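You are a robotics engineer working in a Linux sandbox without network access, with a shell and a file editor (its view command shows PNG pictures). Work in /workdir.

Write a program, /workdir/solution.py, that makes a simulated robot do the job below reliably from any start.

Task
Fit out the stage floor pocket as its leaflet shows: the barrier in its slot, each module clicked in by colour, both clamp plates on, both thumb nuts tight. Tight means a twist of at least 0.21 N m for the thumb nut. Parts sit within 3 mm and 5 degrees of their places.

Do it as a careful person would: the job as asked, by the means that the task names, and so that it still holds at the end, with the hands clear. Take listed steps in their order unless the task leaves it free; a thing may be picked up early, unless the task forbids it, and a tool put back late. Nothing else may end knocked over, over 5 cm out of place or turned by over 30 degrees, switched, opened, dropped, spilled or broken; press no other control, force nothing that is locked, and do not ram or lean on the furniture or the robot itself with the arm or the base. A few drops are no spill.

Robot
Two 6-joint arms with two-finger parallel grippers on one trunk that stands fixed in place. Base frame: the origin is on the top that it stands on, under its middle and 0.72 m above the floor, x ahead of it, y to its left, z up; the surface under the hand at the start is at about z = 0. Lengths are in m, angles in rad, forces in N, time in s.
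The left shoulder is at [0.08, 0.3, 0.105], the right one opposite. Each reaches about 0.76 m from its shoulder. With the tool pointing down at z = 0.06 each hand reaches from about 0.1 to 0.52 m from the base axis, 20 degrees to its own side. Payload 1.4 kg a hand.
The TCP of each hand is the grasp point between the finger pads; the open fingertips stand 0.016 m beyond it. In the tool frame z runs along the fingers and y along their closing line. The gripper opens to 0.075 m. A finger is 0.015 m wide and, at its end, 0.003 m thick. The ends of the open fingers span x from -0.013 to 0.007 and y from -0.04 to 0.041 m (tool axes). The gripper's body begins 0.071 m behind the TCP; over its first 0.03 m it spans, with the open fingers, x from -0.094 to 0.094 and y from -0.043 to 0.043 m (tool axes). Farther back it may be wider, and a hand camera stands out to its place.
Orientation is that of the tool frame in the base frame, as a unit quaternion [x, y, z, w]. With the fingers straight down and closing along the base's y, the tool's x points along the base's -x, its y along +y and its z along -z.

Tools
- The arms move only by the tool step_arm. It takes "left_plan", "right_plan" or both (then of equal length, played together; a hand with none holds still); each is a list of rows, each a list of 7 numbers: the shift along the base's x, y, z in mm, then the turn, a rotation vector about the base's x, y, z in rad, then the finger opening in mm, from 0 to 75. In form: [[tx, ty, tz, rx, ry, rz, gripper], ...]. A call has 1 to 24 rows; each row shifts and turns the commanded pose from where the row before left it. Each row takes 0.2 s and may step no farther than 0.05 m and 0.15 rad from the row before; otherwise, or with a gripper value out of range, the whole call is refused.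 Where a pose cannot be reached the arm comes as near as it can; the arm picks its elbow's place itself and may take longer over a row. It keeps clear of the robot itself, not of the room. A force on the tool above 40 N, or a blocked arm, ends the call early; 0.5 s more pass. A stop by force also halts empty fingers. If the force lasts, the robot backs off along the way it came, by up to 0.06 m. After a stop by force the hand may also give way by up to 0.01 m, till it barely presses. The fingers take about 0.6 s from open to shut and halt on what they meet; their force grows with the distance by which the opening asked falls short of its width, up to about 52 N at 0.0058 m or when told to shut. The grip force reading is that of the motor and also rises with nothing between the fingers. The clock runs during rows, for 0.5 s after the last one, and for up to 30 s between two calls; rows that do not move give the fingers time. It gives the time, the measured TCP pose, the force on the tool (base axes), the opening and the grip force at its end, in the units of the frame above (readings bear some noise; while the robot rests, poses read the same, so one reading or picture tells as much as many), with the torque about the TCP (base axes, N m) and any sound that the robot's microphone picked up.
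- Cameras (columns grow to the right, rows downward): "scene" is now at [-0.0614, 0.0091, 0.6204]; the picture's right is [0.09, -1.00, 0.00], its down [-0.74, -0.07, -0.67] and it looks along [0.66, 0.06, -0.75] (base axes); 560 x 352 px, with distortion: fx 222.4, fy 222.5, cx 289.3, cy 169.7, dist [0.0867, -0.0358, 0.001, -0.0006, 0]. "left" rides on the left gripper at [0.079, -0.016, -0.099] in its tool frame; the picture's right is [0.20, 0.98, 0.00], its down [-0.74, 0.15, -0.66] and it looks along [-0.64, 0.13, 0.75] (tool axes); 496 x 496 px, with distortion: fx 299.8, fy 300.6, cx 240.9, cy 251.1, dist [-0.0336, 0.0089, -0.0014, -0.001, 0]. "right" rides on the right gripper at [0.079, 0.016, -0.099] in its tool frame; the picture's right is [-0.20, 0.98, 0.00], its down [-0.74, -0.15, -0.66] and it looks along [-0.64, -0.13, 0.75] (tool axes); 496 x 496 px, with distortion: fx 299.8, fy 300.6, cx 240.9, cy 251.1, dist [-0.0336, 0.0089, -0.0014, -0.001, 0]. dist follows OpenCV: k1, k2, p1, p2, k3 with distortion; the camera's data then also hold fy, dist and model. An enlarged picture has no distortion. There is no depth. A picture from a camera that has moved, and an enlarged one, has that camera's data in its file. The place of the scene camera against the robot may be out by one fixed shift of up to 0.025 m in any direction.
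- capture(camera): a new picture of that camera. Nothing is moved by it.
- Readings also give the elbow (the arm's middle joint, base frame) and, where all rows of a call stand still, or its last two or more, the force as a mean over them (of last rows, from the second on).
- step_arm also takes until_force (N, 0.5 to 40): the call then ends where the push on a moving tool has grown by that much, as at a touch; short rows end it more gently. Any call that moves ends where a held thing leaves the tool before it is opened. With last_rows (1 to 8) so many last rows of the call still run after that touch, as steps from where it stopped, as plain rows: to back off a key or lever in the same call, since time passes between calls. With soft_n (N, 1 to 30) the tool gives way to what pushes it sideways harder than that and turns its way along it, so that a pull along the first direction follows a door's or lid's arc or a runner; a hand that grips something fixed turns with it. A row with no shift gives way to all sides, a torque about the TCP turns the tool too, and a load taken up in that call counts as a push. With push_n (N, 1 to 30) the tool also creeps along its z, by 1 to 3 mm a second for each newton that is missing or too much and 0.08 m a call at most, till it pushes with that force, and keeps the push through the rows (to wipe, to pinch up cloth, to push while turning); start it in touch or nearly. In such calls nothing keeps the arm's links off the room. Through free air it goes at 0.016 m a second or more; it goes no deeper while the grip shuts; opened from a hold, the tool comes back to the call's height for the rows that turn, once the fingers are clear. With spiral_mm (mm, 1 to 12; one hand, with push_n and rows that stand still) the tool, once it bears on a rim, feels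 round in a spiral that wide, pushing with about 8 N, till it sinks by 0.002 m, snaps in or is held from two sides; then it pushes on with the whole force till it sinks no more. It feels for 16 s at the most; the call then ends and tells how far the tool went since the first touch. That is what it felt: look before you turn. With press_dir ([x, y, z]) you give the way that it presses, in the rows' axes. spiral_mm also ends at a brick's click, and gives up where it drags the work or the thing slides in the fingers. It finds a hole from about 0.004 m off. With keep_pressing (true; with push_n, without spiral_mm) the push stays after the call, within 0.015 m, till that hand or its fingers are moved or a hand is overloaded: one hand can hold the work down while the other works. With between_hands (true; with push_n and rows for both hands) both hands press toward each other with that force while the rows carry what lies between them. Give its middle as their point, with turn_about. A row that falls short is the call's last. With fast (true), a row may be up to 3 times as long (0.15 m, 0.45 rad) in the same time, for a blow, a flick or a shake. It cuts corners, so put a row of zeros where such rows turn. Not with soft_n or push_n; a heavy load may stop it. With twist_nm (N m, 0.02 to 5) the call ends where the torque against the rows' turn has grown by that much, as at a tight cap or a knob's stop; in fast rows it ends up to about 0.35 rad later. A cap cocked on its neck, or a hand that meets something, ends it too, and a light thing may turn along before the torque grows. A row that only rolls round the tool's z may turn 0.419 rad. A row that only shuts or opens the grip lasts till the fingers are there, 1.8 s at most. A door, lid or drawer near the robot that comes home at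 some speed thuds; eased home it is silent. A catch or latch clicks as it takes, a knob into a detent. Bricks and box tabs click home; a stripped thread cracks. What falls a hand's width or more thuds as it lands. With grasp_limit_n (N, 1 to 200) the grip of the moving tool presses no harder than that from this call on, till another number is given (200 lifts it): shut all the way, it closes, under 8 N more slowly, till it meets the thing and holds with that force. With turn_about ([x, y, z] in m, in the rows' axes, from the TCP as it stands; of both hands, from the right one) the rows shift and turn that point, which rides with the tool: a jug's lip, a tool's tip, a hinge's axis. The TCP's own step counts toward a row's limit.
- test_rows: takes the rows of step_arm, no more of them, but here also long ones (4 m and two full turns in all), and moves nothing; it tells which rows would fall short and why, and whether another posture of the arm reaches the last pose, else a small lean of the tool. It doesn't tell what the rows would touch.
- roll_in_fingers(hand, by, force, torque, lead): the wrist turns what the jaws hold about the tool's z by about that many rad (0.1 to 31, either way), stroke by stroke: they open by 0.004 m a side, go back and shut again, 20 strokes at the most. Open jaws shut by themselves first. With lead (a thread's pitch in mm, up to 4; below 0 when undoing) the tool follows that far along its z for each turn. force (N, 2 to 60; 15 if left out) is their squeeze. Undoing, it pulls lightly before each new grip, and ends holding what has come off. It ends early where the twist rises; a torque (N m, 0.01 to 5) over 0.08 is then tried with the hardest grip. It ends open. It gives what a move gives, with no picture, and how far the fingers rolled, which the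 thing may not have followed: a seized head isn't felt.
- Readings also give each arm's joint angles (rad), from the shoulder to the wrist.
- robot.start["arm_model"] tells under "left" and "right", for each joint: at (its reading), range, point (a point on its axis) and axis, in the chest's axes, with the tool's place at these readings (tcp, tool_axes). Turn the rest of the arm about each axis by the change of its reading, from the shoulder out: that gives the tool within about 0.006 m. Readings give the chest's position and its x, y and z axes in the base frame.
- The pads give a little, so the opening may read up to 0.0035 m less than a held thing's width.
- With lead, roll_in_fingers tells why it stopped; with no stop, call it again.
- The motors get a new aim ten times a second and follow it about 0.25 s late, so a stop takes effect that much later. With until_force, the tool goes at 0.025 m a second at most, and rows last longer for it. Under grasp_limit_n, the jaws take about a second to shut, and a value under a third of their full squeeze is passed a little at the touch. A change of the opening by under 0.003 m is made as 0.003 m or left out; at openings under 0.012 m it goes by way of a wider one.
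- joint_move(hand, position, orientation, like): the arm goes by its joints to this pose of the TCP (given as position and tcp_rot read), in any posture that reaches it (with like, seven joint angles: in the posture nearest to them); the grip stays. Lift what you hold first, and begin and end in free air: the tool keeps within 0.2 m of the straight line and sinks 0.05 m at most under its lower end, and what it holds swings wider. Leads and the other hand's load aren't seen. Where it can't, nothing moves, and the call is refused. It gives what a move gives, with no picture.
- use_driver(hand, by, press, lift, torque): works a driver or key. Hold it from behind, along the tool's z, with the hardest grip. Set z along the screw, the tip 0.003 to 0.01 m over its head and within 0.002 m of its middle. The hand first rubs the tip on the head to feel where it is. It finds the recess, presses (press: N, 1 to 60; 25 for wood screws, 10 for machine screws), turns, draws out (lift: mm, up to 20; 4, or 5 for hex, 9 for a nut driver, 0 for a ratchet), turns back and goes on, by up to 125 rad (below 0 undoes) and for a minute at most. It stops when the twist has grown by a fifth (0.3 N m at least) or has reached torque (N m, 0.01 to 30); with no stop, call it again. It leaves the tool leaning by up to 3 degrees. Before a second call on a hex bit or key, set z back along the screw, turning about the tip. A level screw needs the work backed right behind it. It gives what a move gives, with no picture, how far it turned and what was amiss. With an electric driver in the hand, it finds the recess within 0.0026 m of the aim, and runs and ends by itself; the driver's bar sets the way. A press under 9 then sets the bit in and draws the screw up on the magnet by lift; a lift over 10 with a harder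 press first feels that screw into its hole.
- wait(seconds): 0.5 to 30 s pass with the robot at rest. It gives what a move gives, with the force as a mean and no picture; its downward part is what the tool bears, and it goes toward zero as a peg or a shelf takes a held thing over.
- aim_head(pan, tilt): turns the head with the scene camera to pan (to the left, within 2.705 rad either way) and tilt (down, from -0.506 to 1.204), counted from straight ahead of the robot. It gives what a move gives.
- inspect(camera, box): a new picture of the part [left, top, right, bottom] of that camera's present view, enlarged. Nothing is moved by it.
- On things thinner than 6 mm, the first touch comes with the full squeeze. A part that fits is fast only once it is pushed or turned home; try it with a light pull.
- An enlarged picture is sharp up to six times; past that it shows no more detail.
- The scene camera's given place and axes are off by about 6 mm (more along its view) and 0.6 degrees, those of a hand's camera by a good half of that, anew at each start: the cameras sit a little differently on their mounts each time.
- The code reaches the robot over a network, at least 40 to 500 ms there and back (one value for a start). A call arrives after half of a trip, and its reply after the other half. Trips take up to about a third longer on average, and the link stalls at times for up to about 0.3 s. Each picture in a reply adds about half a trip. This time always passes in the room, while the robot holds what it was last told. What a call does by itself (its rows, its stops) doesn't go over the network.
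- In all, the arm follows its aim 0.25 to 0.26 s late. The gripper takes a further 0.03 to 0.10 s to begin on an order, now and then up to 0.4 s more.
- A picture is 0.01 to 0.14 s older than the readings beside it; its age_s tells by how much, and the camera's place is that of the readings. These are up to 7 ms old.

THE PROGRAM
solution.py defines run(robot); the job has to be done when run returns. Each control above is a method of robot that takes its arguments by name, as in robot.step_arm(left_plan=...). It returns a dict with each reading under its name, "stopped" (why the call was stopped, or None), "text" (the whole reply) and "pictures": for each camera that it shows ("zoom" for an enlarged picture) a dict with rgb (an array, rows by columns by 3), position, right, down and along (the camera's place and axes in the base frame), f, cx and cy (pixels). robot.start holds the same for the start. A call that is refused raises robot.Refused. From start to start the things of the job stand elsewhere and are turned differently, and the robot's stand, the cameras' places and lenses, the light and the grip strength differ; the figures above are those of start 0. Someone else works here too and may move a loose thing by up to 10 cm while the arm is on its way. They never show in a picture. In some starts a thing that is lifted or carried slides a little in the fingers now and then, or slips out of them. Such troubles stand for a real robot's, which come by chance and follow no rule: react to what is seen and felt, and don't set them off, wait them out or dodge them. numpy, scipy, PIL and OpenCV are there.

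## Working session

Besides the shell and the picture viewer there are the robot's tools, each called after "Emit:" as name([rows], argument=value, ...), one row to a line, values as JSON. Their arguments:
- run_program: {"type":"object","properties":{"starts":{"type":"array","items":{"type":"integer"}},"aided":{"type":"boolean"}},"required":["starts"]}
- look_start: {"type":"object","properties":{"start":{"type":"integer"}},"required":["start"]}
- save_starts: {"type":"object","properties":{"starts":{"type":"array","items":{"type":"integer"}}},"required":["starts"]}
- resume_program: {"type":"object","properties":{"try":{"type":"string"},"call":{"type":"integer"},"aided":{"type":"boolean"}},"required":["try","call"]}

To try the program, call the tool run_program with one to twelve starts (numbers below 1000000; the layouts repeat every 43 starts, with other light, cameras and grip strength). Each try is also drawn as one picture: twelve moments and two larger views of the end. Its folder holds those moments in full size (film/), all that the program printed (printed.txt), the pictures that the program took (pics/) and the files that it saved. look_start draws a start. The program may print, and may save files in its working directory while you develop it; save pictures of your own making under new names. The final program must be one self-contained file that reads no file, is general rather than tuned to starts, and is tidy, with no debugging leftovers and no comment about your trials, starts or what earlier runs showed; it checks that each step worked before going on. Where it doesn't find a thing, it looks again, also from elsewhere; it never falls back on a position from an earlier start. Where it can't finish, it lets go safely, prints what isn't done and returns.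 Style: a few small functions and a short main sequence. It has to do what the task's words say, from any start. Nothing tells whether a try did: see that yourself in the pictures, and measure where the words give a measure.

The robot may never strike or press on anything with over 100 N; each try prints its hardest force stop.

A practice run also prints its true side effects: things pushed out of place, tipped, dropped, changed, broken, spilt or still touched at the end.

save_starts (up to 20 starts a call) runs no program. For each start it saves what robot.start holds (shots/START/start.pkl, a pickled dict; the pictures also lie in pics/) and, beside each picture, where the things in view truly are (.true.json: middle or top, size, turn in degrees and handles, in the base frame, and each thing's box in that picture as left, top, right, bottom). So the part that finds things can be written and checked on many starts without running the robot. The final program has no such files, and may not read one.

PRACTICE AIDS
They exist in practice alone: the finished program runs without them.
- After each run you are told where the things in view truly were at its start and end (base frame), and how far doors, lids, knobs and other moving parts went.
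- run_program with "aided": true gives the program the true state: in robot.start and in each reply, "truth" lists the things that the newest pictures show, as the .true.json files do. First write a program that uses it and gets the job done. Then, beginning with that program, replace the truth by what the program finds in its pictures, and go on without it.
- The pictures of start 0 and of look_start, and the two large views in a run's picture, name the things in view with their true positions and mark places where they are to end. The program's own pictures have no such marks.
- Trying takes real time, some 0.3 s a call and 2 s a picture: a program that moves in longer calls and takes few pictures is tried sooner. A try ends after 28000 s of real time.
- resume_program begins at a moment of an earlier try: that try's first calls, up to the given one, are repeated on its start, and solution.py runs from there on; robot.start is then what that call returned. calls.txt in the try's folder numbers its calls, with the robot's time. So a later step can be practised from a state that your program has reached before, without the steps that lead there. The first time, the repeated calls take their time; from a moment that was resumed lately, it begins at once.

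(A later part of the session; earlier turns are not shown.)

```bash
cd /workdir && cat src/a_geometry.py src/b_parts.py src/j_main.py dev/hooks.py
```

```text
"""Fit out the stage floor pocket: barrier, eight modules, two clamp plates, two thumb nuts.

Lengths are in mm. Poses are 4 x 4 matrices in the pocket's frame unless said otherwise: its origin
is on the table under the pocket's middle, x runs along it to the right, y away from the yellow edge.
The head camera maps the parts; the hand cameras guide every grip and every fit.
"""
import collections
import contextlib
import functools
import itertools
import re

import cv2
import numpy as np
from numpy.linalg import inv, norm
from scipy.optimize import least_squares
from scipy.spatial import ConvexHull, KDTree
from scipy.spatial.transform import Rotation

# ---------------------------------------------------------------- geometry

X, Y, Z = np.eye(3)
DEG = np.pi / 180


class Trouble(Exception):
    """A step did not work out."""


class Impasse(Exception):
    """The job cannot go on."""


class Jam(Trouble):
    """A part, still in the hand, did not go in."""


def pose(place=(0, 0, 0), turn=(0, 0, 0)):
    T = np.eye(4)
    T[:3, :3] = cv2.Rodrigues(np.array(turn, float))[0]
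    T[:3, 3] = place
    return T


def turn_of(T):
    return Rotation.from_matrix(T[:3, :3]).as_rotvec()


def turn_about(point, turn):
    return pose(point, turn) @ pose(-np.asarray(point, float))


def carry(T, points):
    return np.asarray(points, float) @ T[:3, :3].T + T[:3, 3]


def change(A, B):
    """Shift and turn that take pose A to pose B, in the axes both are given in."""
    return np.r_[B[:3, 3] - A[:3, 3], turn_of(B @ inv(A))]


def moved(T, step):
    return pose(step[:3]) @ turn_about(T[:3, 3], step[3:]) @ T


def raised(T, height):
    return pose(height * Z) @ T


def unit(v):
    return v / (norm(v, axis=-1, keepdims=True) + 1e-12)


def dot(a, b):
    return (a * b).sum(-1)


class Solid:
    """The convex hull of some corners, which may also offer edges for the cameras to match."""

    def __init__(self, corners, edges=None):
        self.corners = np.array(corners, float)
        self.planes = np.unique(ConvexHull(self.corners).equations.round(5), axis=0)
        self.edges = edges

    def distance(self, points):
        return (points @ self.planes[:, :3].T + self.planes[:, 3]).max(-1)

    def hides(self, eye, points, shrink):
        start = self.planes[:, :3] @ eye + self.planes[:, 3] + shrink
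        rate = (points - eye) @ self.planes[:, :3].T + 1e-9
        cut = -start / rate
        return np.where(rate < 0, cut, 0).max(1) < np.where(rate > 0, cut, 1).min(1).clip(max=1)

    def probes(self, step):
        """Points on the edges and diagonals, for testing against other solids."""
        pairs = itertools.combinations(self.corners, 2)
        points = np.vstack([np.linspace(a, b, int(norm(a - b) / step) + 2) for a, b in pairs])
        points = points[self.distance(points) > -0.1]
        return points[np.unique((points / (step / 2)).round(), axis=0, return_index=True)[1]]


def line(a, b, step=3.0):
    """Edge samples from a to b, as rows of a point and a direction."""
    a, b = np.array(a, float), np.array(b, float)
    count = max(int(norm(b - a) / step), 1)
    share = (np.arange(count) + 0.5) / count
    return np.c_[a + share[:, None] * (b - a), np.tile(unit(b - a), (count, 1))]


def chain(points, step=3.0):
    return np.vstack([line(a, b, step) for a, b in zip(points, points[1:])])


def circle(x, y, z, radius, count=24):
    angle = np.linspace(0, 2 * np.pi, count + 1)
    return np.c_[x + radius * np.cos(angle), y + radius * np.sin(angle), np.full(count + 1, z)]


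def ring(x, y, z, radius, count=24):
    return chain(circle(x, y, z, radius / np.cos(np.pi / count), count), 99)


def oblong(x, y, z, width, depth):
    signs = (-1, -1), (1, -1), (1, 1), (-1, 1), (-1, -1)
    return np.array([(x + a * width / 2, y + b * depth / 2, z) for a, b in signs])


def box(low, high, rounding=None, step=3.0):
    """A box; given the rounding of its edges, these are matched in pictures."""
    middle, half = np.add(high, low) / 2, np.subtract(high, low) / 2

    def edges(eye):
        found = []
        for along, first, second in (X, Y, Z), (Y, Z, X), (Z, X, Y):
            for a, b in itertools.product((first, -first), (second, -second)):
                spine = middle + (a + b) * (half - rounding)
                fronts = [(eye - spine) @ face > 0 for face in (a, b)]
                if any(fronts):
                    out = unit(a + b if all(fronts) else np.cross(along, eye - spine))
                    at = spine + rounding * out * np.sign(out @ (a + b))
                    found.append(line(at - along * (half - rounding), at + along * (half - rounding), step))
        return np.vstack(found) if found else np.zeros((0, 6))

    signs = np.array(list(itertools.product((-1, 1), repeat=3)))
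    cuts = 0.6 * rounding * (1 - np.eye(3)) if rounding else [0]
    return Solid(np.vstack([middle + signs * (half - cut) for cut in cuts]), None if rounding is None else edges)


def rod(x, y, low, high, radius, matched=False):
    """An upright cylinder; if matched, its flanks and its upper rim are matched in pictures."""
    def edges(eye):
        toward = np.r_[eye[:2] - (x, y), 0]
        near = min(radius / (norm(toward) + 1e-9), 1)
        sides = [radius * (near * unit(toward) + s * np.sqrt(1 - near ** 2) * np.cross(Z, unit(toward)))
                 for s in (-1, 1)]
        flanks = [line(side + (x, y, low), side + (x, y, high), 2) for side in sides]
        return np.vstack(flanks + [ring(x, y, high, radius)])

    corners = [circle(x, y, z, radius, 12)[1:] for z in (low, high)]
    return Solid(np.vstack(corners), edges if matched else None)


class Shape:
    """Solids with their drawn lines, the flat patches that lack their colour, and sides that are blank."""

    def __init__(self, solids, marks=(), patches=(), blanks=()):
        self.solids, self.marks, self.patches, self.blanks = solids, list(marks), patches, blanks
        self.corners = np.vstack([solid.corners for solid in solids])
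        self.middle = (self.corners.min(0) + self.corners.max(0)) / 2
        self.radius = norm(self.corners - self.middle, axis=1).max()
        self.area = ConvexHull(self.corners).area / 4

    def hides(self, eye, points, shrink=0.6):
        return np.any([solid.hides(eye, points, shrink) for solid in self.solids], axis=0)

    def edges(self, eye):
        found = np.vstack(self.marks + [solid.edges(eye) for solid in self.solids if solid.edges])
        return found[~self.hides(eye, found[:, :3])]

    def distance(self, points):
        return np.min([solid.distance(points) for solid in self.solids], axis=0)

    def probes(self):
        return np.vstack([solid.probes(max(9, self.radius / 14)) for solid in self.solids])
# ---------------------------------------------------------------- the parts and the robot's shape

FLOOR, DECK, SHOULDER, STUD_TOP, ROW = 24, 43.5, 60, 86, 46
COLUMNS = -98, -42, 42, 98
LABELS = {ROW: ("orange", "white", "white", "orange"), -ROW: ("red", "blue", "yellow", "green")}


def star(z, lobe=15.5, dip=12.3):
    angle = np.linspace(0, 2 * np.pi, 61)
    radius = (lobe + dip) / 2 + (lobe - dip) / 2 * np.cos(6 * angle)
    return np.c_[radius * np.cos(angle), radius * np.sin(angle), np.full(61, z)]


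STUDS = Shape([rod(0, y, *size) for y in LABELS for size in ((DECK, SHOULDER, 8), (SHOULDER, STUD_TOP, 4))])
POCKET = Shape(
    [box((-135, -80, 3), (135, 80, DECK), 0, 5)] + STUDS.solids,
    [chain(oblong(0, 0, DECK, 201.6, 5.6), 5), line((-135, -70, DECK), (135, -70, DECK), 5)]
    + [chain(oblong(x, y, DECK, 35.6, 35.6), 4) for x in COLUMNS for y in LABELS]
    + [chain(oblong(x, y, DECK, 32, 12), 4) for x in COLUMNS for y in (-20, 20)])
MODULE = Shape(
    [box((-17, -17, 1.8), (17, 17, 35.8), 1.7, 2.5), box((-15.5, -15.5, 0), (15.5, 15.5, 1.8)),
     rod(0, 0, 35.8, 44.2, 14, True), rod(0, 0, 44.2, 46, 12.2)],
    [chain(oblong(0, 0, 0, 31, 31)), ring(0, 0, 46, 10.5)],
    [(oblong(0, 0, 0, 31, 31), -Z), (circle(0, 0, 46, 10.5), Z)],
    [pose(turn=k * np.pi / 2 * Z) @ pose((17, 0, 19), np.pi / 2 * Y) for k in range(4)])
WHITE_MODULE = Shape(MODULE.solids, MODULE.marks[:1], MODULE.patches[:1], MODULE.blanks)
BARRIER = Shape([box((-100, -2, 0), (100, 2, 42), 0)])
PLATE = Shape([box((-125, -24, 0), (125, 24, 7), 0, 4)],
              [ring(x, 0, 7, 15) for x in COLUMNS] + [ring(0, 0, 7, 4.75, 12)],
              [(circle(x, 0, 7, 14), Z) for x in COLUMNS])
NUT = Shape([rod(0, 0, 0, 18, 14.5)], [chain(star(18), 99), ring(0, 0, 18, 5.2, 16)], [(circle(0, 0, 18, 5.2), Z)])
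BLOCK = Shape([box((-60, -20, -6), (60, 20, 14))])
BATTENS = Shape([box((x - 8, -30, -16), (x + 8, 30, 0)) for x in (-72, 72)])
LEAFLET = Shape([Solid([(x, y, z) for x in (-210, 210) for y, z in ((0, 0), (140, 265), (193, 0))])])

# A finger in the tool's axes, y counted outward from the jaw: its outline, and slices through it.
FINGER_OUTLINE = ((-49.8, 3.2, -32), (-27.6, 1.4, -8), (-7.3, 1, 16), (4.7, 1, 16), (4.7, 3.8, 16),
                  (5.1, 8.5, -12), (5.3, 23.3, -48))
FINGER_SLICES = ((16, -8, 7, 4), (-12, -31, 7, 9), (-48, -66, 7, 24), (-71, -90, 7, 32))
PALM = [box((-94, -45, -98), (10, 45, -71)), rod(-44, 0, -200, -98, 34)]
HAND_EXTREMES = [(x, y, z) for x, z, half in ((-94, -71, 45), (-78, -200, 20), (97, -86, 30)) for y in (-half, half)]
POST = Shape([rod(-25, 0, 0, 25, 60), rod(-35, 0, 25, 300, 28)])
ARM_FOOT = Shape([box((-38, -100, 0), (38, 100, 4)), rod(0, 0, 0, 140, 42)])
UPPER_ARM = Shape([rod(0, 0, -30, 300, 42)])
FOREARM = Shape([box((-40, -40, 20), (280, 40, 100))])


@functools.lru_cache(None)
def hand_shape(side, gap):
    """Fingers, palm and camera in the tool's frame."""
    fingers = [Solid([(x, s * (gap / 2 + y), z) for z, back, front, thick in pair
                      for x in (back, front) for y in (0, thick)])
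               for s in (-1, 1) for pair in zip(FINGER_SLICES, FINGER_SLICES[1:])]
    camera = box((64, -16 * side - 14, -120), (97, -16 * side + 14, -86))
    return Shape(fingers + PALM + [camera])


class Thing:
    """A shape at a pose."""

    def __init__(self, shape, at):
        self.shape, self.at = shape, at

    def middle(self):
        return carry(self.at, self.shape.middle)


def gap_between(first, second, enough=30):
    """How far two things are apart, up to that much; below zero where they overlap."""
    for a, b in (first, second), (second, first):
        points = carry(inv(b.at) @ a.at, a.shape.probes)
        near = ((points > b.shape.corners.min(0) - enough) & (points < b.shape.corners.max(0) + enough)).all(1)
        if near.any():
            enough = max(min(enough, b.shape.distance(points[near]).min()), -5)
    return enough


def hidden(eye, points, things, shrink=-0.8):
    mask = np.zeros(len(points), bool)
    for thing in things:
        back = inv(thing.at)
        mask |= thing.shape.hides(carry(back, eye), carry(back, points), shrink)
    return mask


class Assembly:
    """Things that are matched to a picture as one."""
    middle = np.zeros(3)

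    def __init__(self, things):
        self.things, self.eye, self.found = things, np.zeros(3), None

    def edges(self, eye):
        if norm(eye - self.eye) > 3:
            self.eye, self.found = eye, np.vstack([self.edges_of(thing, eye) for thing in self.things])
        return self.found

    def edges_of(self, thing, eye):
        edges = thing.shape.edges(carry(inv(thing.at), eye))
        edges = np.c_[carry(thing.at, edges[:, :3]), edges[:, 3:] @ thing.at[:3, :3].T]
        return edges[~hidden(eye, edges[:, :3], [other for other in self.things if other is not thing], 0.3)]


def grip(tips, yaw, pitch, deeper=None):
    """A tool pose, turned and then pitched about its closing line.

    The fingertips reach down to that point, or else pass through it by so much.
    """
    over = 7 * abs(np.sin(pitch * DEG)) if deeper is None else 0
    turned = pose(tips + over * Z, yaw * DEG * Z) @ pose(turn=pitch * DEG * Y)
    return turned @ pose((16 - (deeper or 0)) * Z, np.pi * X)


def either_way(*sizes):
    return sorted({sign * size for size in sizes for sign in (1, -1)})


class Part(Thing):
    """A thing to be fitted.

    rests: how it is laid out, each as (tip in degrees, height above the ground, yaw that repeats it).
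    falls: how else it may come to lie. grips: tool poses in its frame by which it can be fitted.
    shifts: those by which it can only be moved. lift: how far above its seat the fitting begins.
    turns: in how many ways it goes into its seat. relief: how well a hand camera tells its height.
    worth_a_relay: the cost of a direct move above which it is rather laid down and gripped anew.
    """
    falls, shifts, stand, relief, worth_a_relay = [], [], None, 1, 18

    def __init__(self, shape, colour):
        super().__init__(shape, None)
        self.colour, self.tip, self.shunned = colour, np.zeros(3), []
        self.seat = self.under = self.source = None

    def __str__(self):
        return f"{self.colour} {type(self).__name__.lower()}"

    def width(self, hold):
        return np.ptp(self.shape.corners @ hold[:3, 1])

    def put(self, at):
        """Note where the part lies, and its stand if it lies on one."""
        self.at = at
        if self.stand and at is not None and abs(at[2, 3] - self.rests[0][1]) < 1:
            self.under = Thing(self.stand, at)


class Barrier(Part):
    rests, falls, stand, lift, turns = [(0, 6, 180)], [(0, 0, 180), (90, 0, 180)], BLOCK, 30, 2
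    relief, worth_a_relay = 0.04, 1000
    grips = [grip((x, 0, 25), yaw, pitch) for x, yaw in ((45, 0), (-45, 180)) for pitch in (0, 12, -12, 24)]


class Module(Part):
    rests, falls, lift, turns = [(0, 0, 90), (90, 0, 360)], [(180, 0, 90)], 28, 4
    grips = [grip((0, 0, 23), yaw, pitch) for yaw in range(0, 360, 90) for pitch in either_way(0, 9, 18)]
    shifts = ([grip((0, 0, 18), yaw, pitch, 3) for yaw in range(0, 360, 90)
               for pitch in either_way(40, 45, 50, 60, 75, 90, 105, 120, 135)]
              + [pose(23 * Z, yaw * DEG * Z) @ pose(turn=np.pi / 2 * X) @ grip((0, 0, 0), flip, pitch, 4)
                 for yaw in range(0, 360, 90) for flip in (0, 180) for pitch in either_way(0, 15, 30, 45)])


class Plate(Part):
    rests, falls, stand, lift, turns = [(0, 16, 180)], [(0, 0, 180)], BATTENS, 36, 2
    grips = [grip((0, 0, z), yaw, pitch) for z in (-3, 1.2) for yaw in (0, 180) for pitch in either_way(0, 12, 24)]
    shifts = [grip((x, 0, z), yaw, pitch) for x in either_way(0, 20, 45) for z in (-3, 1.2) for yaw in (0, 180)
              for pitch in either_way(0, 18, 30, 38)]


class Nut(Part):
    rests, falls, lift, turns = [(0, 0, 60)], [(90, 0, 180)], 30, 12
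    grips = [grip((0, 0, 6), yaw, pitch) for yaw in range(0, 360, 60) for pitch in either_way(0, 10, 20)]
    shifts = [grip((0, 0, 3), yaw, pitch) for yaw in range(0, 360, 30) for pitch in either_way(30, 38, 45)]
# ---------------------------------------------------------------- the job

STEPS = ([("red barrier", (0, 0, FLOOR), fit_barrier)]
         + [(f"{colour} module", (x, y, FLOOR), fit_module) for y in LABELS for x, colour in zip(COLUMNS, LABELS[y])]
         + [("dark plate", (0, y, SHOULDER), fit_plate) for y in LABELS]
         + [("purple nut", (0, y, SHOULDER + 7), fit_nut) for y in LABELS])


def install(cell, name, place, fit):
    """Fetch the part, by way of the table if it needs another grip, and fit it; after trouble begin anew."""
    troubles = 0
    for _ in range(16):
        try:
            part = cell.find(name, pose(place))
            arm, goal = pick(cell, part, [pose(place, 2 * np.pi * k / part.turns * Z) for k in range(part.turns)])
            if not over_pocket(goal):
                lay_down(cell, arm, goal)
            elif fit(cell, arm, goal):
                part.at = part.seat = goal
                note("DONE", part, true_of(cell, part))  #dev
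                return
            else:
                raise Trouble(f"the {name} is not in its seat")
        except Trouble as trouble:
            note("TROUBLE", trouble)  #dev
            print(f"Trying again: {trouble}.")
            troubles += 1
            recover(cell)
            if troubles % 2 == 0:
                with contextlib.suppress(Trouble):
                    cell.survey()
            if troubles > 3: raise SystemExit  #dev
    raise Impasse(f"the {name} could not be fitted")


def run(robot):
    cell, left = None, list(STEPS)
    try:
        cell = Cell(robot)
        for arm in cell.arms:
            arm.find_mount()
        cell.survey()
        for arm in cell.arms:
            cell.calibrate(arm)
        for part in cell.parts:
            if part.at is None:
                cell.search(part)
        while left:
            checkpoint(cell, str(len(STEPS) - len(left)))  #dev
            install(cell, *left[0])
            del left[0]
        print("The pocket is fitted out.")
    except (Trouble, Impasse, robot.Refused) as trouble:
        print(f"Stopped: {trouble}. Not fitted: {', '.join(name for name, *_ in left)}.")
    if cell:
        with contextlib.suppress(Trouble, robot.Refused):
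            recover(cell)
            cell.park(*cell.arms)
import os, pickle, time, traceback
np.set_printoptions(precision=2, suppress=True, linewidth=170)
LOG = []
TXT = []
STATE = {'t': 0.0, 'n': 0, 'pic': 0}
def fmt(a):
    if isinstance(a, np.ndarray) and a.shape == (4, 4): return str(np.r_[a[:3, 3], turn_of(a) / DEG].round(1))
    if isinstance(a, float): return f'{a:.2f}'
    return str(a)
def note(tag, *a):
    if tag == 'call':
        arm, start, aim, n, options = a
        r = arm.reply
        LOG.append(('call', arm.name, start.copy(), np.array(aim), arm.q.copy(), n, options, r['text'], r.get('truth')))
        odd = [l for l in r['text'].split('\n') if not l.startswith(('time', 'left_', 'right_', 'chest', 'head', 'left joints', 'right joints', 'heard: snap', 'truth', 'stops so far'))]
        if odd or r['stopped']: note('reply', arm.name, r['stopped'], odd)
    elif tag == 'view':
        arm, reply = a
        LOG.append(('view', arm.name, STATE['pic'], dict(q=arm.q.copy(), lead=arm.lead.copy(), gap=arm.gap, tool=arm.tool(), mount=arm.mount, base=arm.base, grasp=arm.grasp), reply.get('truth')))
    elif tag == 'data':
        LOG.append(('data', STATE['pic']) + a)
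    else:
        TXT.append(f"{STATE['n']:d} p{STATE['pic']:d} {STATE['t']:.0f}s {tag} " + ' '.join(fmt(x) for x in a))
        with open('notes.txt', 'a') as f: f.write(TXT[-1] + '\n')
class Counted:
    def __init__(self, robot): self.r = robot; self.start = robot.start; self.Refused = robot.Refused
    def __getattr__(self, name):
        def call(**kw):
            r = getattr(self.r, name)(**kw)
            STATE['n'] += 1; STATE['pic'] += name in ('capture', 'inspect'); STATE['t'] = r.get('time', STATE['t']); STATE['truth'] = r.get('truth') or STATE.get('truth')
            return r
        return call
def logged(f):
    def run(robot):
        try: f(Counted(robot))
        except SystemExit: pass
        except Exception: print(traceback.format_exc()[-900:])
        finally:
            pickle.dump(LOG, open('log.pkl', 'wb')); import resource; print('cpu', round(time.process_time()), 'MB', resource.getrusage(0).ru_maxrss // 1000)
    return run
def load_pic(folder, n):
    import glob, json
    f = sorted((g for g in glob.glob(f'{folder}/pics/*.png') if '/000_' not in g), key=lambda g: int(g.split('/')[-1].split('_')[0]))[n - 1]
    p = json.load(open(f[:-3] + 'json')); p['rgb'] = cv2.imread(f)[:, :, ::-1].copy()
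    return p
def draw(view, shape, at, others=(), col=(0, 255, 0), im=None, k=2):
    if im is None: im = cv2.resize(view.rgb.clip(0, 255).astype(np.uint8), None, fx=k, fy=k, interpolation=cv2.INTER_CUBIC)
    for p in shown_edges(view, shape, at, others)[1]:
        cv2.circle(im, tuple(np.round(((p + .5) * k - .5) * 16).astype(int)), 14, col, -1, cv2.LINE_AA, 4)
    return im
if 'run' in globals(): run = logged(run)
D57 = np.array([1, 1, 1, 57.3, 57.3, 57.3])
def checkpoint(cell, name):
    small = lambda v: dict(v.__dict__, rgb=v.rgb.astype(np.uint8))
    S = dict(base=cell.base, leaflet=cell.leaflet and cell.leaflet.at, head_doubt=cell.head_doubt, table=np.packbits(cell.table),
             parts=[(p.at, p.seat, p.under and p.under.at, p.tip) for p in cell.parts], whole=small(cell.whole),
             arms=[dict({k: v for k, v in a.__dict__.items() if k not in ('robot', 'reply')}, held=a.held and cell.parts.index(a.held)) for a in cell.arms])
    if STATE.get('ov') is not cell.overview:
        STATE['ov'] = cell.overview; STATE['ovf'] = f'ov_{name}.pkl'; pickle.dump(small(cell.overview), open(STATE['ovf'], 'wb'))
    S['overview'] = os.path.abspath(STATE['ovf'])
    pickle.dump(S, open(f'cp_{name}.pkl', 'wb')); note('CHECKPOINT', name)
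def restore(robot, path):
    S = pickle.load(open(path, 'rb')); keep = Cell.locate_pocket, Arm.__init__
    Cell.locate_pocket = lambda s: inv(S['base']); Arm.__init__ = lambda s, r, n, b: setattr(s, 'robot', r)
    cell = Cell(robot); Cell.locate_pocket, Arm.__init__ = keep
    cell.leaflet = Thing(LEAFLET, S['leaflet']); cell.head_doubt = S['head_doubt']
    for p, (at, seat, under, tip) in zip(cell.parts, S['parts']): p.at, p.seat, p.under, p.tip = at, seat, None if under is None else Thing(p.stand, under), tip
    def big(d):
        v = View.__new__(View); v.__dict__.update(d); v.rgb = v.rgb.astype(np.float32); return v
    cell.overview, cell.whole = big(pickle.load(open(S['overview'], 'rb'))), big(S['whole'])
    h, w = cell.overview.rgb.shape[:2]; cell.table = np.unpackbits(S['table'])[:h * w].reshape(h, w) > 0
    for a, d in zip(cell.arms, S['arms']):
        a.__dict__.update(d); a.held = None if d['held'] is None else cell.parts[d['held']]
    return cell
def true_of(cell, part):
    """nearest true thing: middle in the pocket frame, yaw, tilt"""
    T = STATE.get('truth') or []
    P = [t for t in T if t['name'] == 'floor pocket']
    if P: STATE['P'] = pose((P[0]['centre'][0] * 1000, P[0]['centre'][1] * 1000, 0), P[0]['yaw'] * DEG * Z)
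    W = inv(STATE['P']) if 'P' in STATE else cell.base
    word = type(part).__name__.lower()
    C = [(carry(W, np.array(t['centre']) * 1000), t) for t in T if word in t['name'] and (word != 'module' or part.colour in t['name'])]
    if not C: return None
    c, t = min(C, key=lambda e: norm(e[0] - part.middle()))
    return np.r_[c, (t['yaw'] + turn_of(W)[2] / DEG + 45) % 90 - 45, t['tilt']].round(1)
```

```bash
cd /workdir && cat src/d_arm.py src/e_way.py
```

```text
# ---------------------------------------------------------------- the arms

SIDES = {"left": 1, "right": -1}
LOW = np.array([-2.4, -1.3, 0.7, -1.45, 0.15, -2.0])
HIGH = np.array([1.5, 1.9, 2.95, 1.485, 2.99, 2.0])
FRICTION = np.array([0.38, 1.1, 1.05, 1.05, 1.05, 0.85]) * DEG
STIFFNESS = np.array([80, 80, 80, 80, 12, 12]) * 1000.0
OFFSET_DOUBT = np.r_[15, 15, np.full(6, 2.5 * DEG)]
PLAY_DOUBT = np.r_[1, 1, 1, np.full(3, 0.3 * DEG)]
PARKED = np.array([-1.95, 0.15, 1.55, 1.42, np.pi / 2, 0])


def links(side, q):
    """The frames of shoulder, elbow, wrist and tool in the robot's base frame."""
    shoulder = pose((60, 300 * side, 0), -side * q[0] * Z) @ pose((20, 0, 105), q[1] * Y)
    elbow = shoulder @ pose((0, 0, 264), (q[2] - np.pi / 2) * Y)
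    wrist = elbow @ pose((245, 0, 60), q[3] * Y)
    flange = wrist @ pose((74, 0, 0), side * (q[4] - np.pi / 2) * Z) @ pose((166.4, 0, 0), -side * q[5] * X)
    return shoulder, elbow, wrist, flange @ pose((0, 0, -44), np.pi / 2 * Y)


def joints_for(side, T):
    """The joint angles for one or many tool poses in the base frame, whatever the joints' limits."""
    x, y, z, place = (T[..., :3, k] for k in range(4))
    wrist = place - 44 * x - 166.4 * z - (60, 300 * side, 105)
    yaw = np.arctan2(wrist[..., 1], wrist[..., 0])
    out = np.stack([np.cos(yaw), np.sin(yaw), 0 * yaw], -1)
    pitch = np.arctan2(-z[..., 2], dot(z, out))
    up = out * np.sin(pitch)[..., None] + Z * np.cos(pitch)[..., None]
    far, high = dot(wrist, out) - 20 - 74 * np.cos(pitch), wrist[..., 2] + 74 * np.sin(pitch)
    forearm = np.hypot(245, 60)
    bend = np.arccos(np.clip((far ** 2 + high ** 2 - 264 ** 2 - forearm ** 2) / (2 * 264 * forearm), -1, 1))
    shoulder = np.arctan2(far, high) - np.arctan2(forearm * np.sin(bend), 264 + forearm * np.cos(bend))
    elbow = bend + np.arctan2(60, 245)
    lean = np.arcsin(np.clip(dot(z, np.cross(Z, out)), -1, 1))
    return np.stack([-side * yaw, shoulder, elbow, pitch - shoulder - elbow + np.pi / 2,
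                     np.pi / 2 + side * lean, -side * np.arctan2(dot(y, up), -dot(x, up))], -1)


class Arm:
    """One arm: moves it against its joints' friction, and knows where its hand truly is."""

    def __init__(self, robot, name, base):
        self.robot, self.name, self.side = robot, name, SIDES[name]
        self.base = self.rough_base = base
        self.sightings, self.spread = [], np.diag(OFFSET_DOUBT ** 2)
        self.offset, self.play, self.lead, self.lean = np.zeros((4, 6))
        self.opening, self.heard = 75, ""
        self.held = self.held_gap = self.grasp = None
        self.read(robot.start)
        self.given_mount = inv(self.as_read(self.q)) @ View(robot.start["pictures"][name]).given
        self.mount, self.tint = self.given_mount, np.ones(3)

    def as_read(self, q):
        return links(self.side, q)[-1]

    def tool(self, q=None):
        return self.base @ self.as_read((self.q if q is None else q) + self.offset + self.play)

    def carried(self):
        return self.tool() @ self.grasp

    def solve(self, tool):
        return joints_for(self.side, inv(self.base) @ tool) - self.offset - self.play

    def reach(self, tool):
        """As solve, but where the wrist's range ends the tool leans outward about its TCP."""
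        axis = unit(np.cross(tool[:3, 3] - self.foot(), Z))
        for lean in np.arange(0, 70, 1.5) * DEG:
            q = self.solve(turn_about(tool[:3, 3], lean * axis) @ tool)
            if q[3] <= HIGH[3] and q[2] >= LOW[2]:
                break
        return np.clip(q, LOW, HIGH)

    def foot(self):
        return carry(self.base, (60, 300 * self.side, 0))

    def fixtures(self):
        feet = [Thing(ARM_FOOT, self.base @ pose((60, 300 * side, 0))) for side in SIDES.values()]
        return feet + [Thing(POST, self.base)]

    def read(self, reply):
        q = np.delete(reply[self.name + "_joint angles"], 2)
        place = self.as_read(q)[:3, 3]
        rate = np.array([self.as_read(q + 1e-4 * e)[:3, 3] - place for e in np.eye(6)]).T / 1e-4
        miss = np.array(reply[self.name + "_position"]) * 1000 - place
        self.q = q + rate.T @ np.linalg.solve(rate @ rate.T + 1e4 * np.eye(3), miss)
        self.gap = reply[self.name + "_finger_gap"] * 1000
        self.force = self.base[:3, :3] @ reply[self.name + "_contact_force"]  #dev
        self.moment = self.base[:3, :3] @ reply[self.name + "_moment"]  #dev
        self.reply = reply
        self.listen(reply)

    def listen(self, reply):
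        self.heard += " ".join(re.findall(r"heard: .*", reply["text"]))

    def rows(self, aims):
        poses = [self.as_read(q) for q in [self.q + self.lead] + list(aims)]
        return [[*map(float, change(a, b)), float(self.opening)] for a, b in zip(poses, poses[1:])]

    def refusals(self, path):
        """The places in a path of up to 24 postures at which the robot would keep from meeting itself."""
        reply = self.robot.test_rows(**{self.name + "_plan": self.rows(path)})
        short = str(reply.get(self.name + " hand would fall short", ""))
        return [int(row) - 1 for row in re.findall(r"\d+", short.split("(")[0])]

    def send(self, aims, rests=0, **options):
        """Take the commanded joint angles through the aims; tells whether all rows were run."""
        steps = [self.q + self.lead]
        start = self.q  #dev
        for goal in aims:
            step = change(self.as_read(steps[-1]), self.as_read(goal))
            count = int(max(norm(step[:3]) / 40, norm(step[3:]) / 0.142, np.abs(goal - steps[-1]).max() / 0.142)) + 1
            steps += list(np.linspace(steps[-1], goal, count + 1)[1:])
        steps += steps[-1:] * rests
        rows = self.rows(steps[1:])
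        for first in range(0, len(rows), 24):
            self.read(self.robot.step_arm(**{self.name + "_plan": rows[first:first + 24]}, **options))
            note("call", self, start, steps[-1], len(rows), options)  #dev
            halted = self.reply["stopped"] or any("reach" in key for key in self.reply)
            self.lead = np.zeros(6) if halted else steps[:first + 25][-1] - self.q
            if self.held and self.opening == 0 and self.gap < self.held_gap / 2:
                self.lose()
            bent = re.search(r"row (\d+): joint 4 at its end", self.reply["text"])
            if bent and not self.reply["stopped"]:
                rest = np.array(steps[first + int(bent[1]):])
                rest[:, 3] = rest[:, 3].clip(max=min(rest[0, 3], self.q[3]) - 0.02)
                return rest[0, 3] > HIGH[3] - 0.15 and self.send(rest, **options)
            if halted:
                return False
        return True

    def take(self, part, across):
        """Note that the fingers have shut across the part, and so have squared and centred it."""
        grasp = inv(self.tool()) @ part.at
        self.held, self.held_gap = part, self.gap
        self.grasp = turn_about(10 * Z, np.cross(grasp[:3, :3] @ across, Y)) @ grasp
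        self.grasp[:3, 3] -= Y * (carry(self.grasp, part.shape.middle) @ Y)

    def lose(self):
        part, self.held, self.lean = self.held, None, np.zeros(6)
        part.at = None
        raise Trouble(f"the {part} has slipped out of the fingers")

    def follow(self, path, rests=1, push=None, **options):
        """Take the joints themselves along the path, leading each by what its friction holds back.

        With a push (N), the hand is taken to be in touch, and comes to press so by the path's end.
        """
        q, lead, aims = self.q, np.clip(self.lead - self.lean, -FRICTION, FRICTION), []
        lean = np.zeros(6) if push is None else self.lean_for(path[-1], push)
        for goal, share in zip(path, np.linspace(0, 1, len(path) + 1)[1:]):
            moving = np.abs(goal - q) > 0.1 * DEG
            lead = np.where(moving, np.sign(goal - q) * FRICTION, lead)
            q = np.where(moving, goal, q)
            aims.append(q + lead + self.lean + share * (lean - self.lean))
        done = self.send(aims, rests, **options)
        if done and push is None:
            self.lead = np.clip((self.lead + lead) / 2, -FRICTION, FRICTION)
        self.lean = lean * done
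        return done

    def go(self, *tools, step=8, **options):
        """Move the tool in straight lines through these poses."""
        path = []
        for start, end in zip((self.tool(),) + tools, tools):
            path += straight(self, start, end, step)
        return self.follow(path, **options)

    def settle(self, tool):
        """Move the tool there, and make up for what the joints' friction leaves over."""
        for _ in range(3):
            if norm(change(tool, self.tool())[:3]) > 2.5:
                self.go(tool)

    def is_parked(self):
        return np.abs(self.q - PARKED).max() < 0.15

    def bring(self, *places, **options):
        """Move what the hand holds through these poses."""
        return self.go(*(at @ inv(self.grasp) for at in places), **options)

    def open(self, width):
        self.opening = float(np.clip(width, 0, 75))
        self.send([], 2)

    def lean_for(self, q, force):
        """How far the joints' aims must lie beyond q to press so with the fingertips, or with what they hold."""
        point = carry(self.grasp, self.held.tip) if self.held else 16 * Z
        rate = np.array([carry(self.tool(q + 1e-4 * e) - self.tool(q), point) for e in np.eye(6)]) / 1e-4
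        return rate @ force / STIFFNESS

    def relax(self):
        """Stop pressing."""
        self.send([self.q + self.lead / 2, self.q], 1)
        self.lean = np.zeros(6)

    def capture(self, box=None):
        """A picture from the hand camera, placed by the arm's readings at that moment."""
        reply = self.robot.inspect(camera=self.name, box=box) if box else self.robot.capture(camera=self.name)
        view = View(reply["pictures"]["zoom" if box else self.name])
        q = joints_for(self.side, view.given @ inv(self.given_mount))
        self.lead, self.q = self.lead + self.q - q, q
        self.listen(reply)
        view.at, view.tint = self.tool() @ self.mount, self.tint
        note("view", self, reply)  #dev
        return view

    def body(self):
        """The hand as it stands in its own camera's way."""
        return Thing(Shape(hand_shape(self.side, round(self.gap)).solids[:-1]), self.tool())

    def limbs(self):
        shoulder, elbow = links(self.side, self.q + self.offset)[:2]
        return [Thing(UPPER_ARM, self.base @ shoulder), Thing(FOREARM, self.base @ elbow), self.body()]

    def camera_if(self, errors, q):
        return pose((*errors[:2], 0)) @ self.rough_base @ self.as_read(q + errors[2:]) @ self.mount

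    def errors(self):
        return np.r_[(self.base - self.rough_base)[:2, 3], self.offset]

    def doubt(self):
        """How far the camera's pose may be out, as the root of its covariance."""
        errors = self.errors()
        rate = np.array([change(self.camera_if(errors, self.q), self.camera_if(errors + 1e-4 * e, self.q))
                         for e in np.eye(8)]).T / 1e-4
        return np.linalg.cholesky(rate @ self.spread @ rate.T + np.diag(PLAY_DOUBT ** 2))

    def learn(self, camera):
        """Take the camera's true pose: refit the joints' offsets to all such poses, and call the rest play."""
        self.sightings = [(q, at) for q, at in self.sightings if np.abs(q - self.q).max() > 0.25][-20:]
        self.sightings.append((self.q, camera))

        def misses(errors):
            return np.concatenate([errors / OFFSET_DOUBT] + [
                change(self.camera_if(errors, q), at) / PLAY_DOUBT for q, at in self.sightings])

        fit = least_squares(misses, self.errors(), x_scale=OFFSET_DOUBT, loss="soft_l1", f_scale=2, max_nfev=8)
        self.base, self.offset = pose((*fit.x[:2], 0)) @ self.rough_base, fit.x[2:]
        self.spread = inv(fit.jac.T @ fit.jac)

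    def trust(self, camera):
        self.play = joints_for(self.side, inv(self.base) @ camera @ inv(self.mount)) - self.q - self.offset

    def find_mount(self):
        """Find where the camera truly sits on the hand, from the outline of the open fingers."""
        view = self.capture()
        view.at = self.given_mount
        outline = [chain((np.add(FINGER_OUTLINE, (0, self.gap / 2, 0)) * (1, s, 1)), 2) for s in (-1, 1)]
        doubt = np.kron(np.eye(2), view.at[:3, :3]) * (2.5, 2.5, 4.5, 0.003, 0.003, 0.003)
        found = seek_edges(view, Shape(PALM, outline), np.eye(4), doubt, pivot=view.at[:3, 3])
        note("mount", self.name, found.support, change(self.given_mount, inv(found.at) @ self.given_mount))  #dev
        if found.support > 0.6:
            self.mount = inv(found.at) @ self.given_mount
        return found.support > 0.6
# ---------------------------------------------------------------- finding the way

def clearance(arm, q, things, gap=None, enough=30):
    """The least distance from the hand, and from what it holds, to the things, the robot and the table."""
    tool = arm.tool(q)
    checks = [(Thing(hand_shape(arm.side, round(max(arm.opening, arm.gap) if gap is None else gap)), tool), [])]
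    if arm.held and gap is None:
        upper_arm = Thing(UPPER_ARM, arm.base @ links(arm.side, q + arm.offset)[0])
        checks.append((Thing(arm.held.shape, tool @ arm.grasp), [upper_arm]))
    for body, more in checks:
        enough = min(enough, 2.5 * carry(body.at, body.shape.corners)[:, 2].min())
        for thing in things + arm.fixtures() + more:
            if norm(body.middle() - thing.middle()) < body.shape.radius + thing.shape.radius + enough:
                enough = min(enough, gap_between(body, thing, max(enough, 1)))
    return enough


def straight(arm, start, end, step=8):
    """Joint angles along a straight move of the tool."""
    whole = change(start, end)
    count = int(max(norm(whole[:3]), 150 * norm(whole[3:])) / step) + 1
    return [arm.reach(moved(start, whole * share)) for share in np.arange(1, count + 1) / count]


def way_out(arm, q, height, radius):
    """Joint angles from q on: straight up to that height, then in to that distance from the arm's foot."""
    start = arm.tool(q)
    over = raised(start, max(height - start[2, 3], 0))
    out = (over[:3, 3] - arm.foot()) * (1, 1, 0)
    inside = pose(-unit(out) * max(norm(out) - radius, 0)) @ over
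    return [q] + [q for a, b in ((start, over), (over, inside)) if norm(a - b) > 1 for q in straight(arm, a, b, 20)]


def thinned(path, count):
    return [path[k] for k in np.unique(np.linspace(0, len(path) - 1, count).round().astype(int))]


def route(arm, goal, things):
    """A way for the joints to the goal: up, across and down, as low and as direct as is safe."""
    tight = min(clearance(arm, q, things, enough=7) for q in (arm.q, goal))
    found = []
    for radius, height in itertools.product((900, 330, 230), (0, 90, 120, 150, 190, 250)):
        out, back = way_out(arm, arm.q, height, radius), way_out(arm, goal, height, radius)
        across = list(np.linspace(out[-1], back[-1], int(np.abs(back[-1] - out[-1]).max() / 0.08) + 2))
        room = 20
        for q in across:
            room = room if room < -3 else min(room, clearance(arm, q, things, enough=20))
        if room >= -3:
            scrape = tight - 2 - min(clearance(arm, q, things, enough=7) for q in out + back)
            path = out[1:-1] + across + back[-2::-1]
            if scrape < 5 and not arm.refusals(thinned(path, 24)):
                found.append((min(room, 20 if scrape <= 0 else -scrape), -len(found), path))
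                if found[-1][0] >= 20:
                    break
    if not found:
        raise Trouble("there is no free way")
    note("route", arm.name, max(found)[0], radius, height)  #dev
    return max(found)[2]


def pointing_down(place, bearing):
    """The tool's pose with the fingers straight down and the camera on that side."""
    return pose(place, bearing * Z) @ pose(turn=np.pi * X)
```

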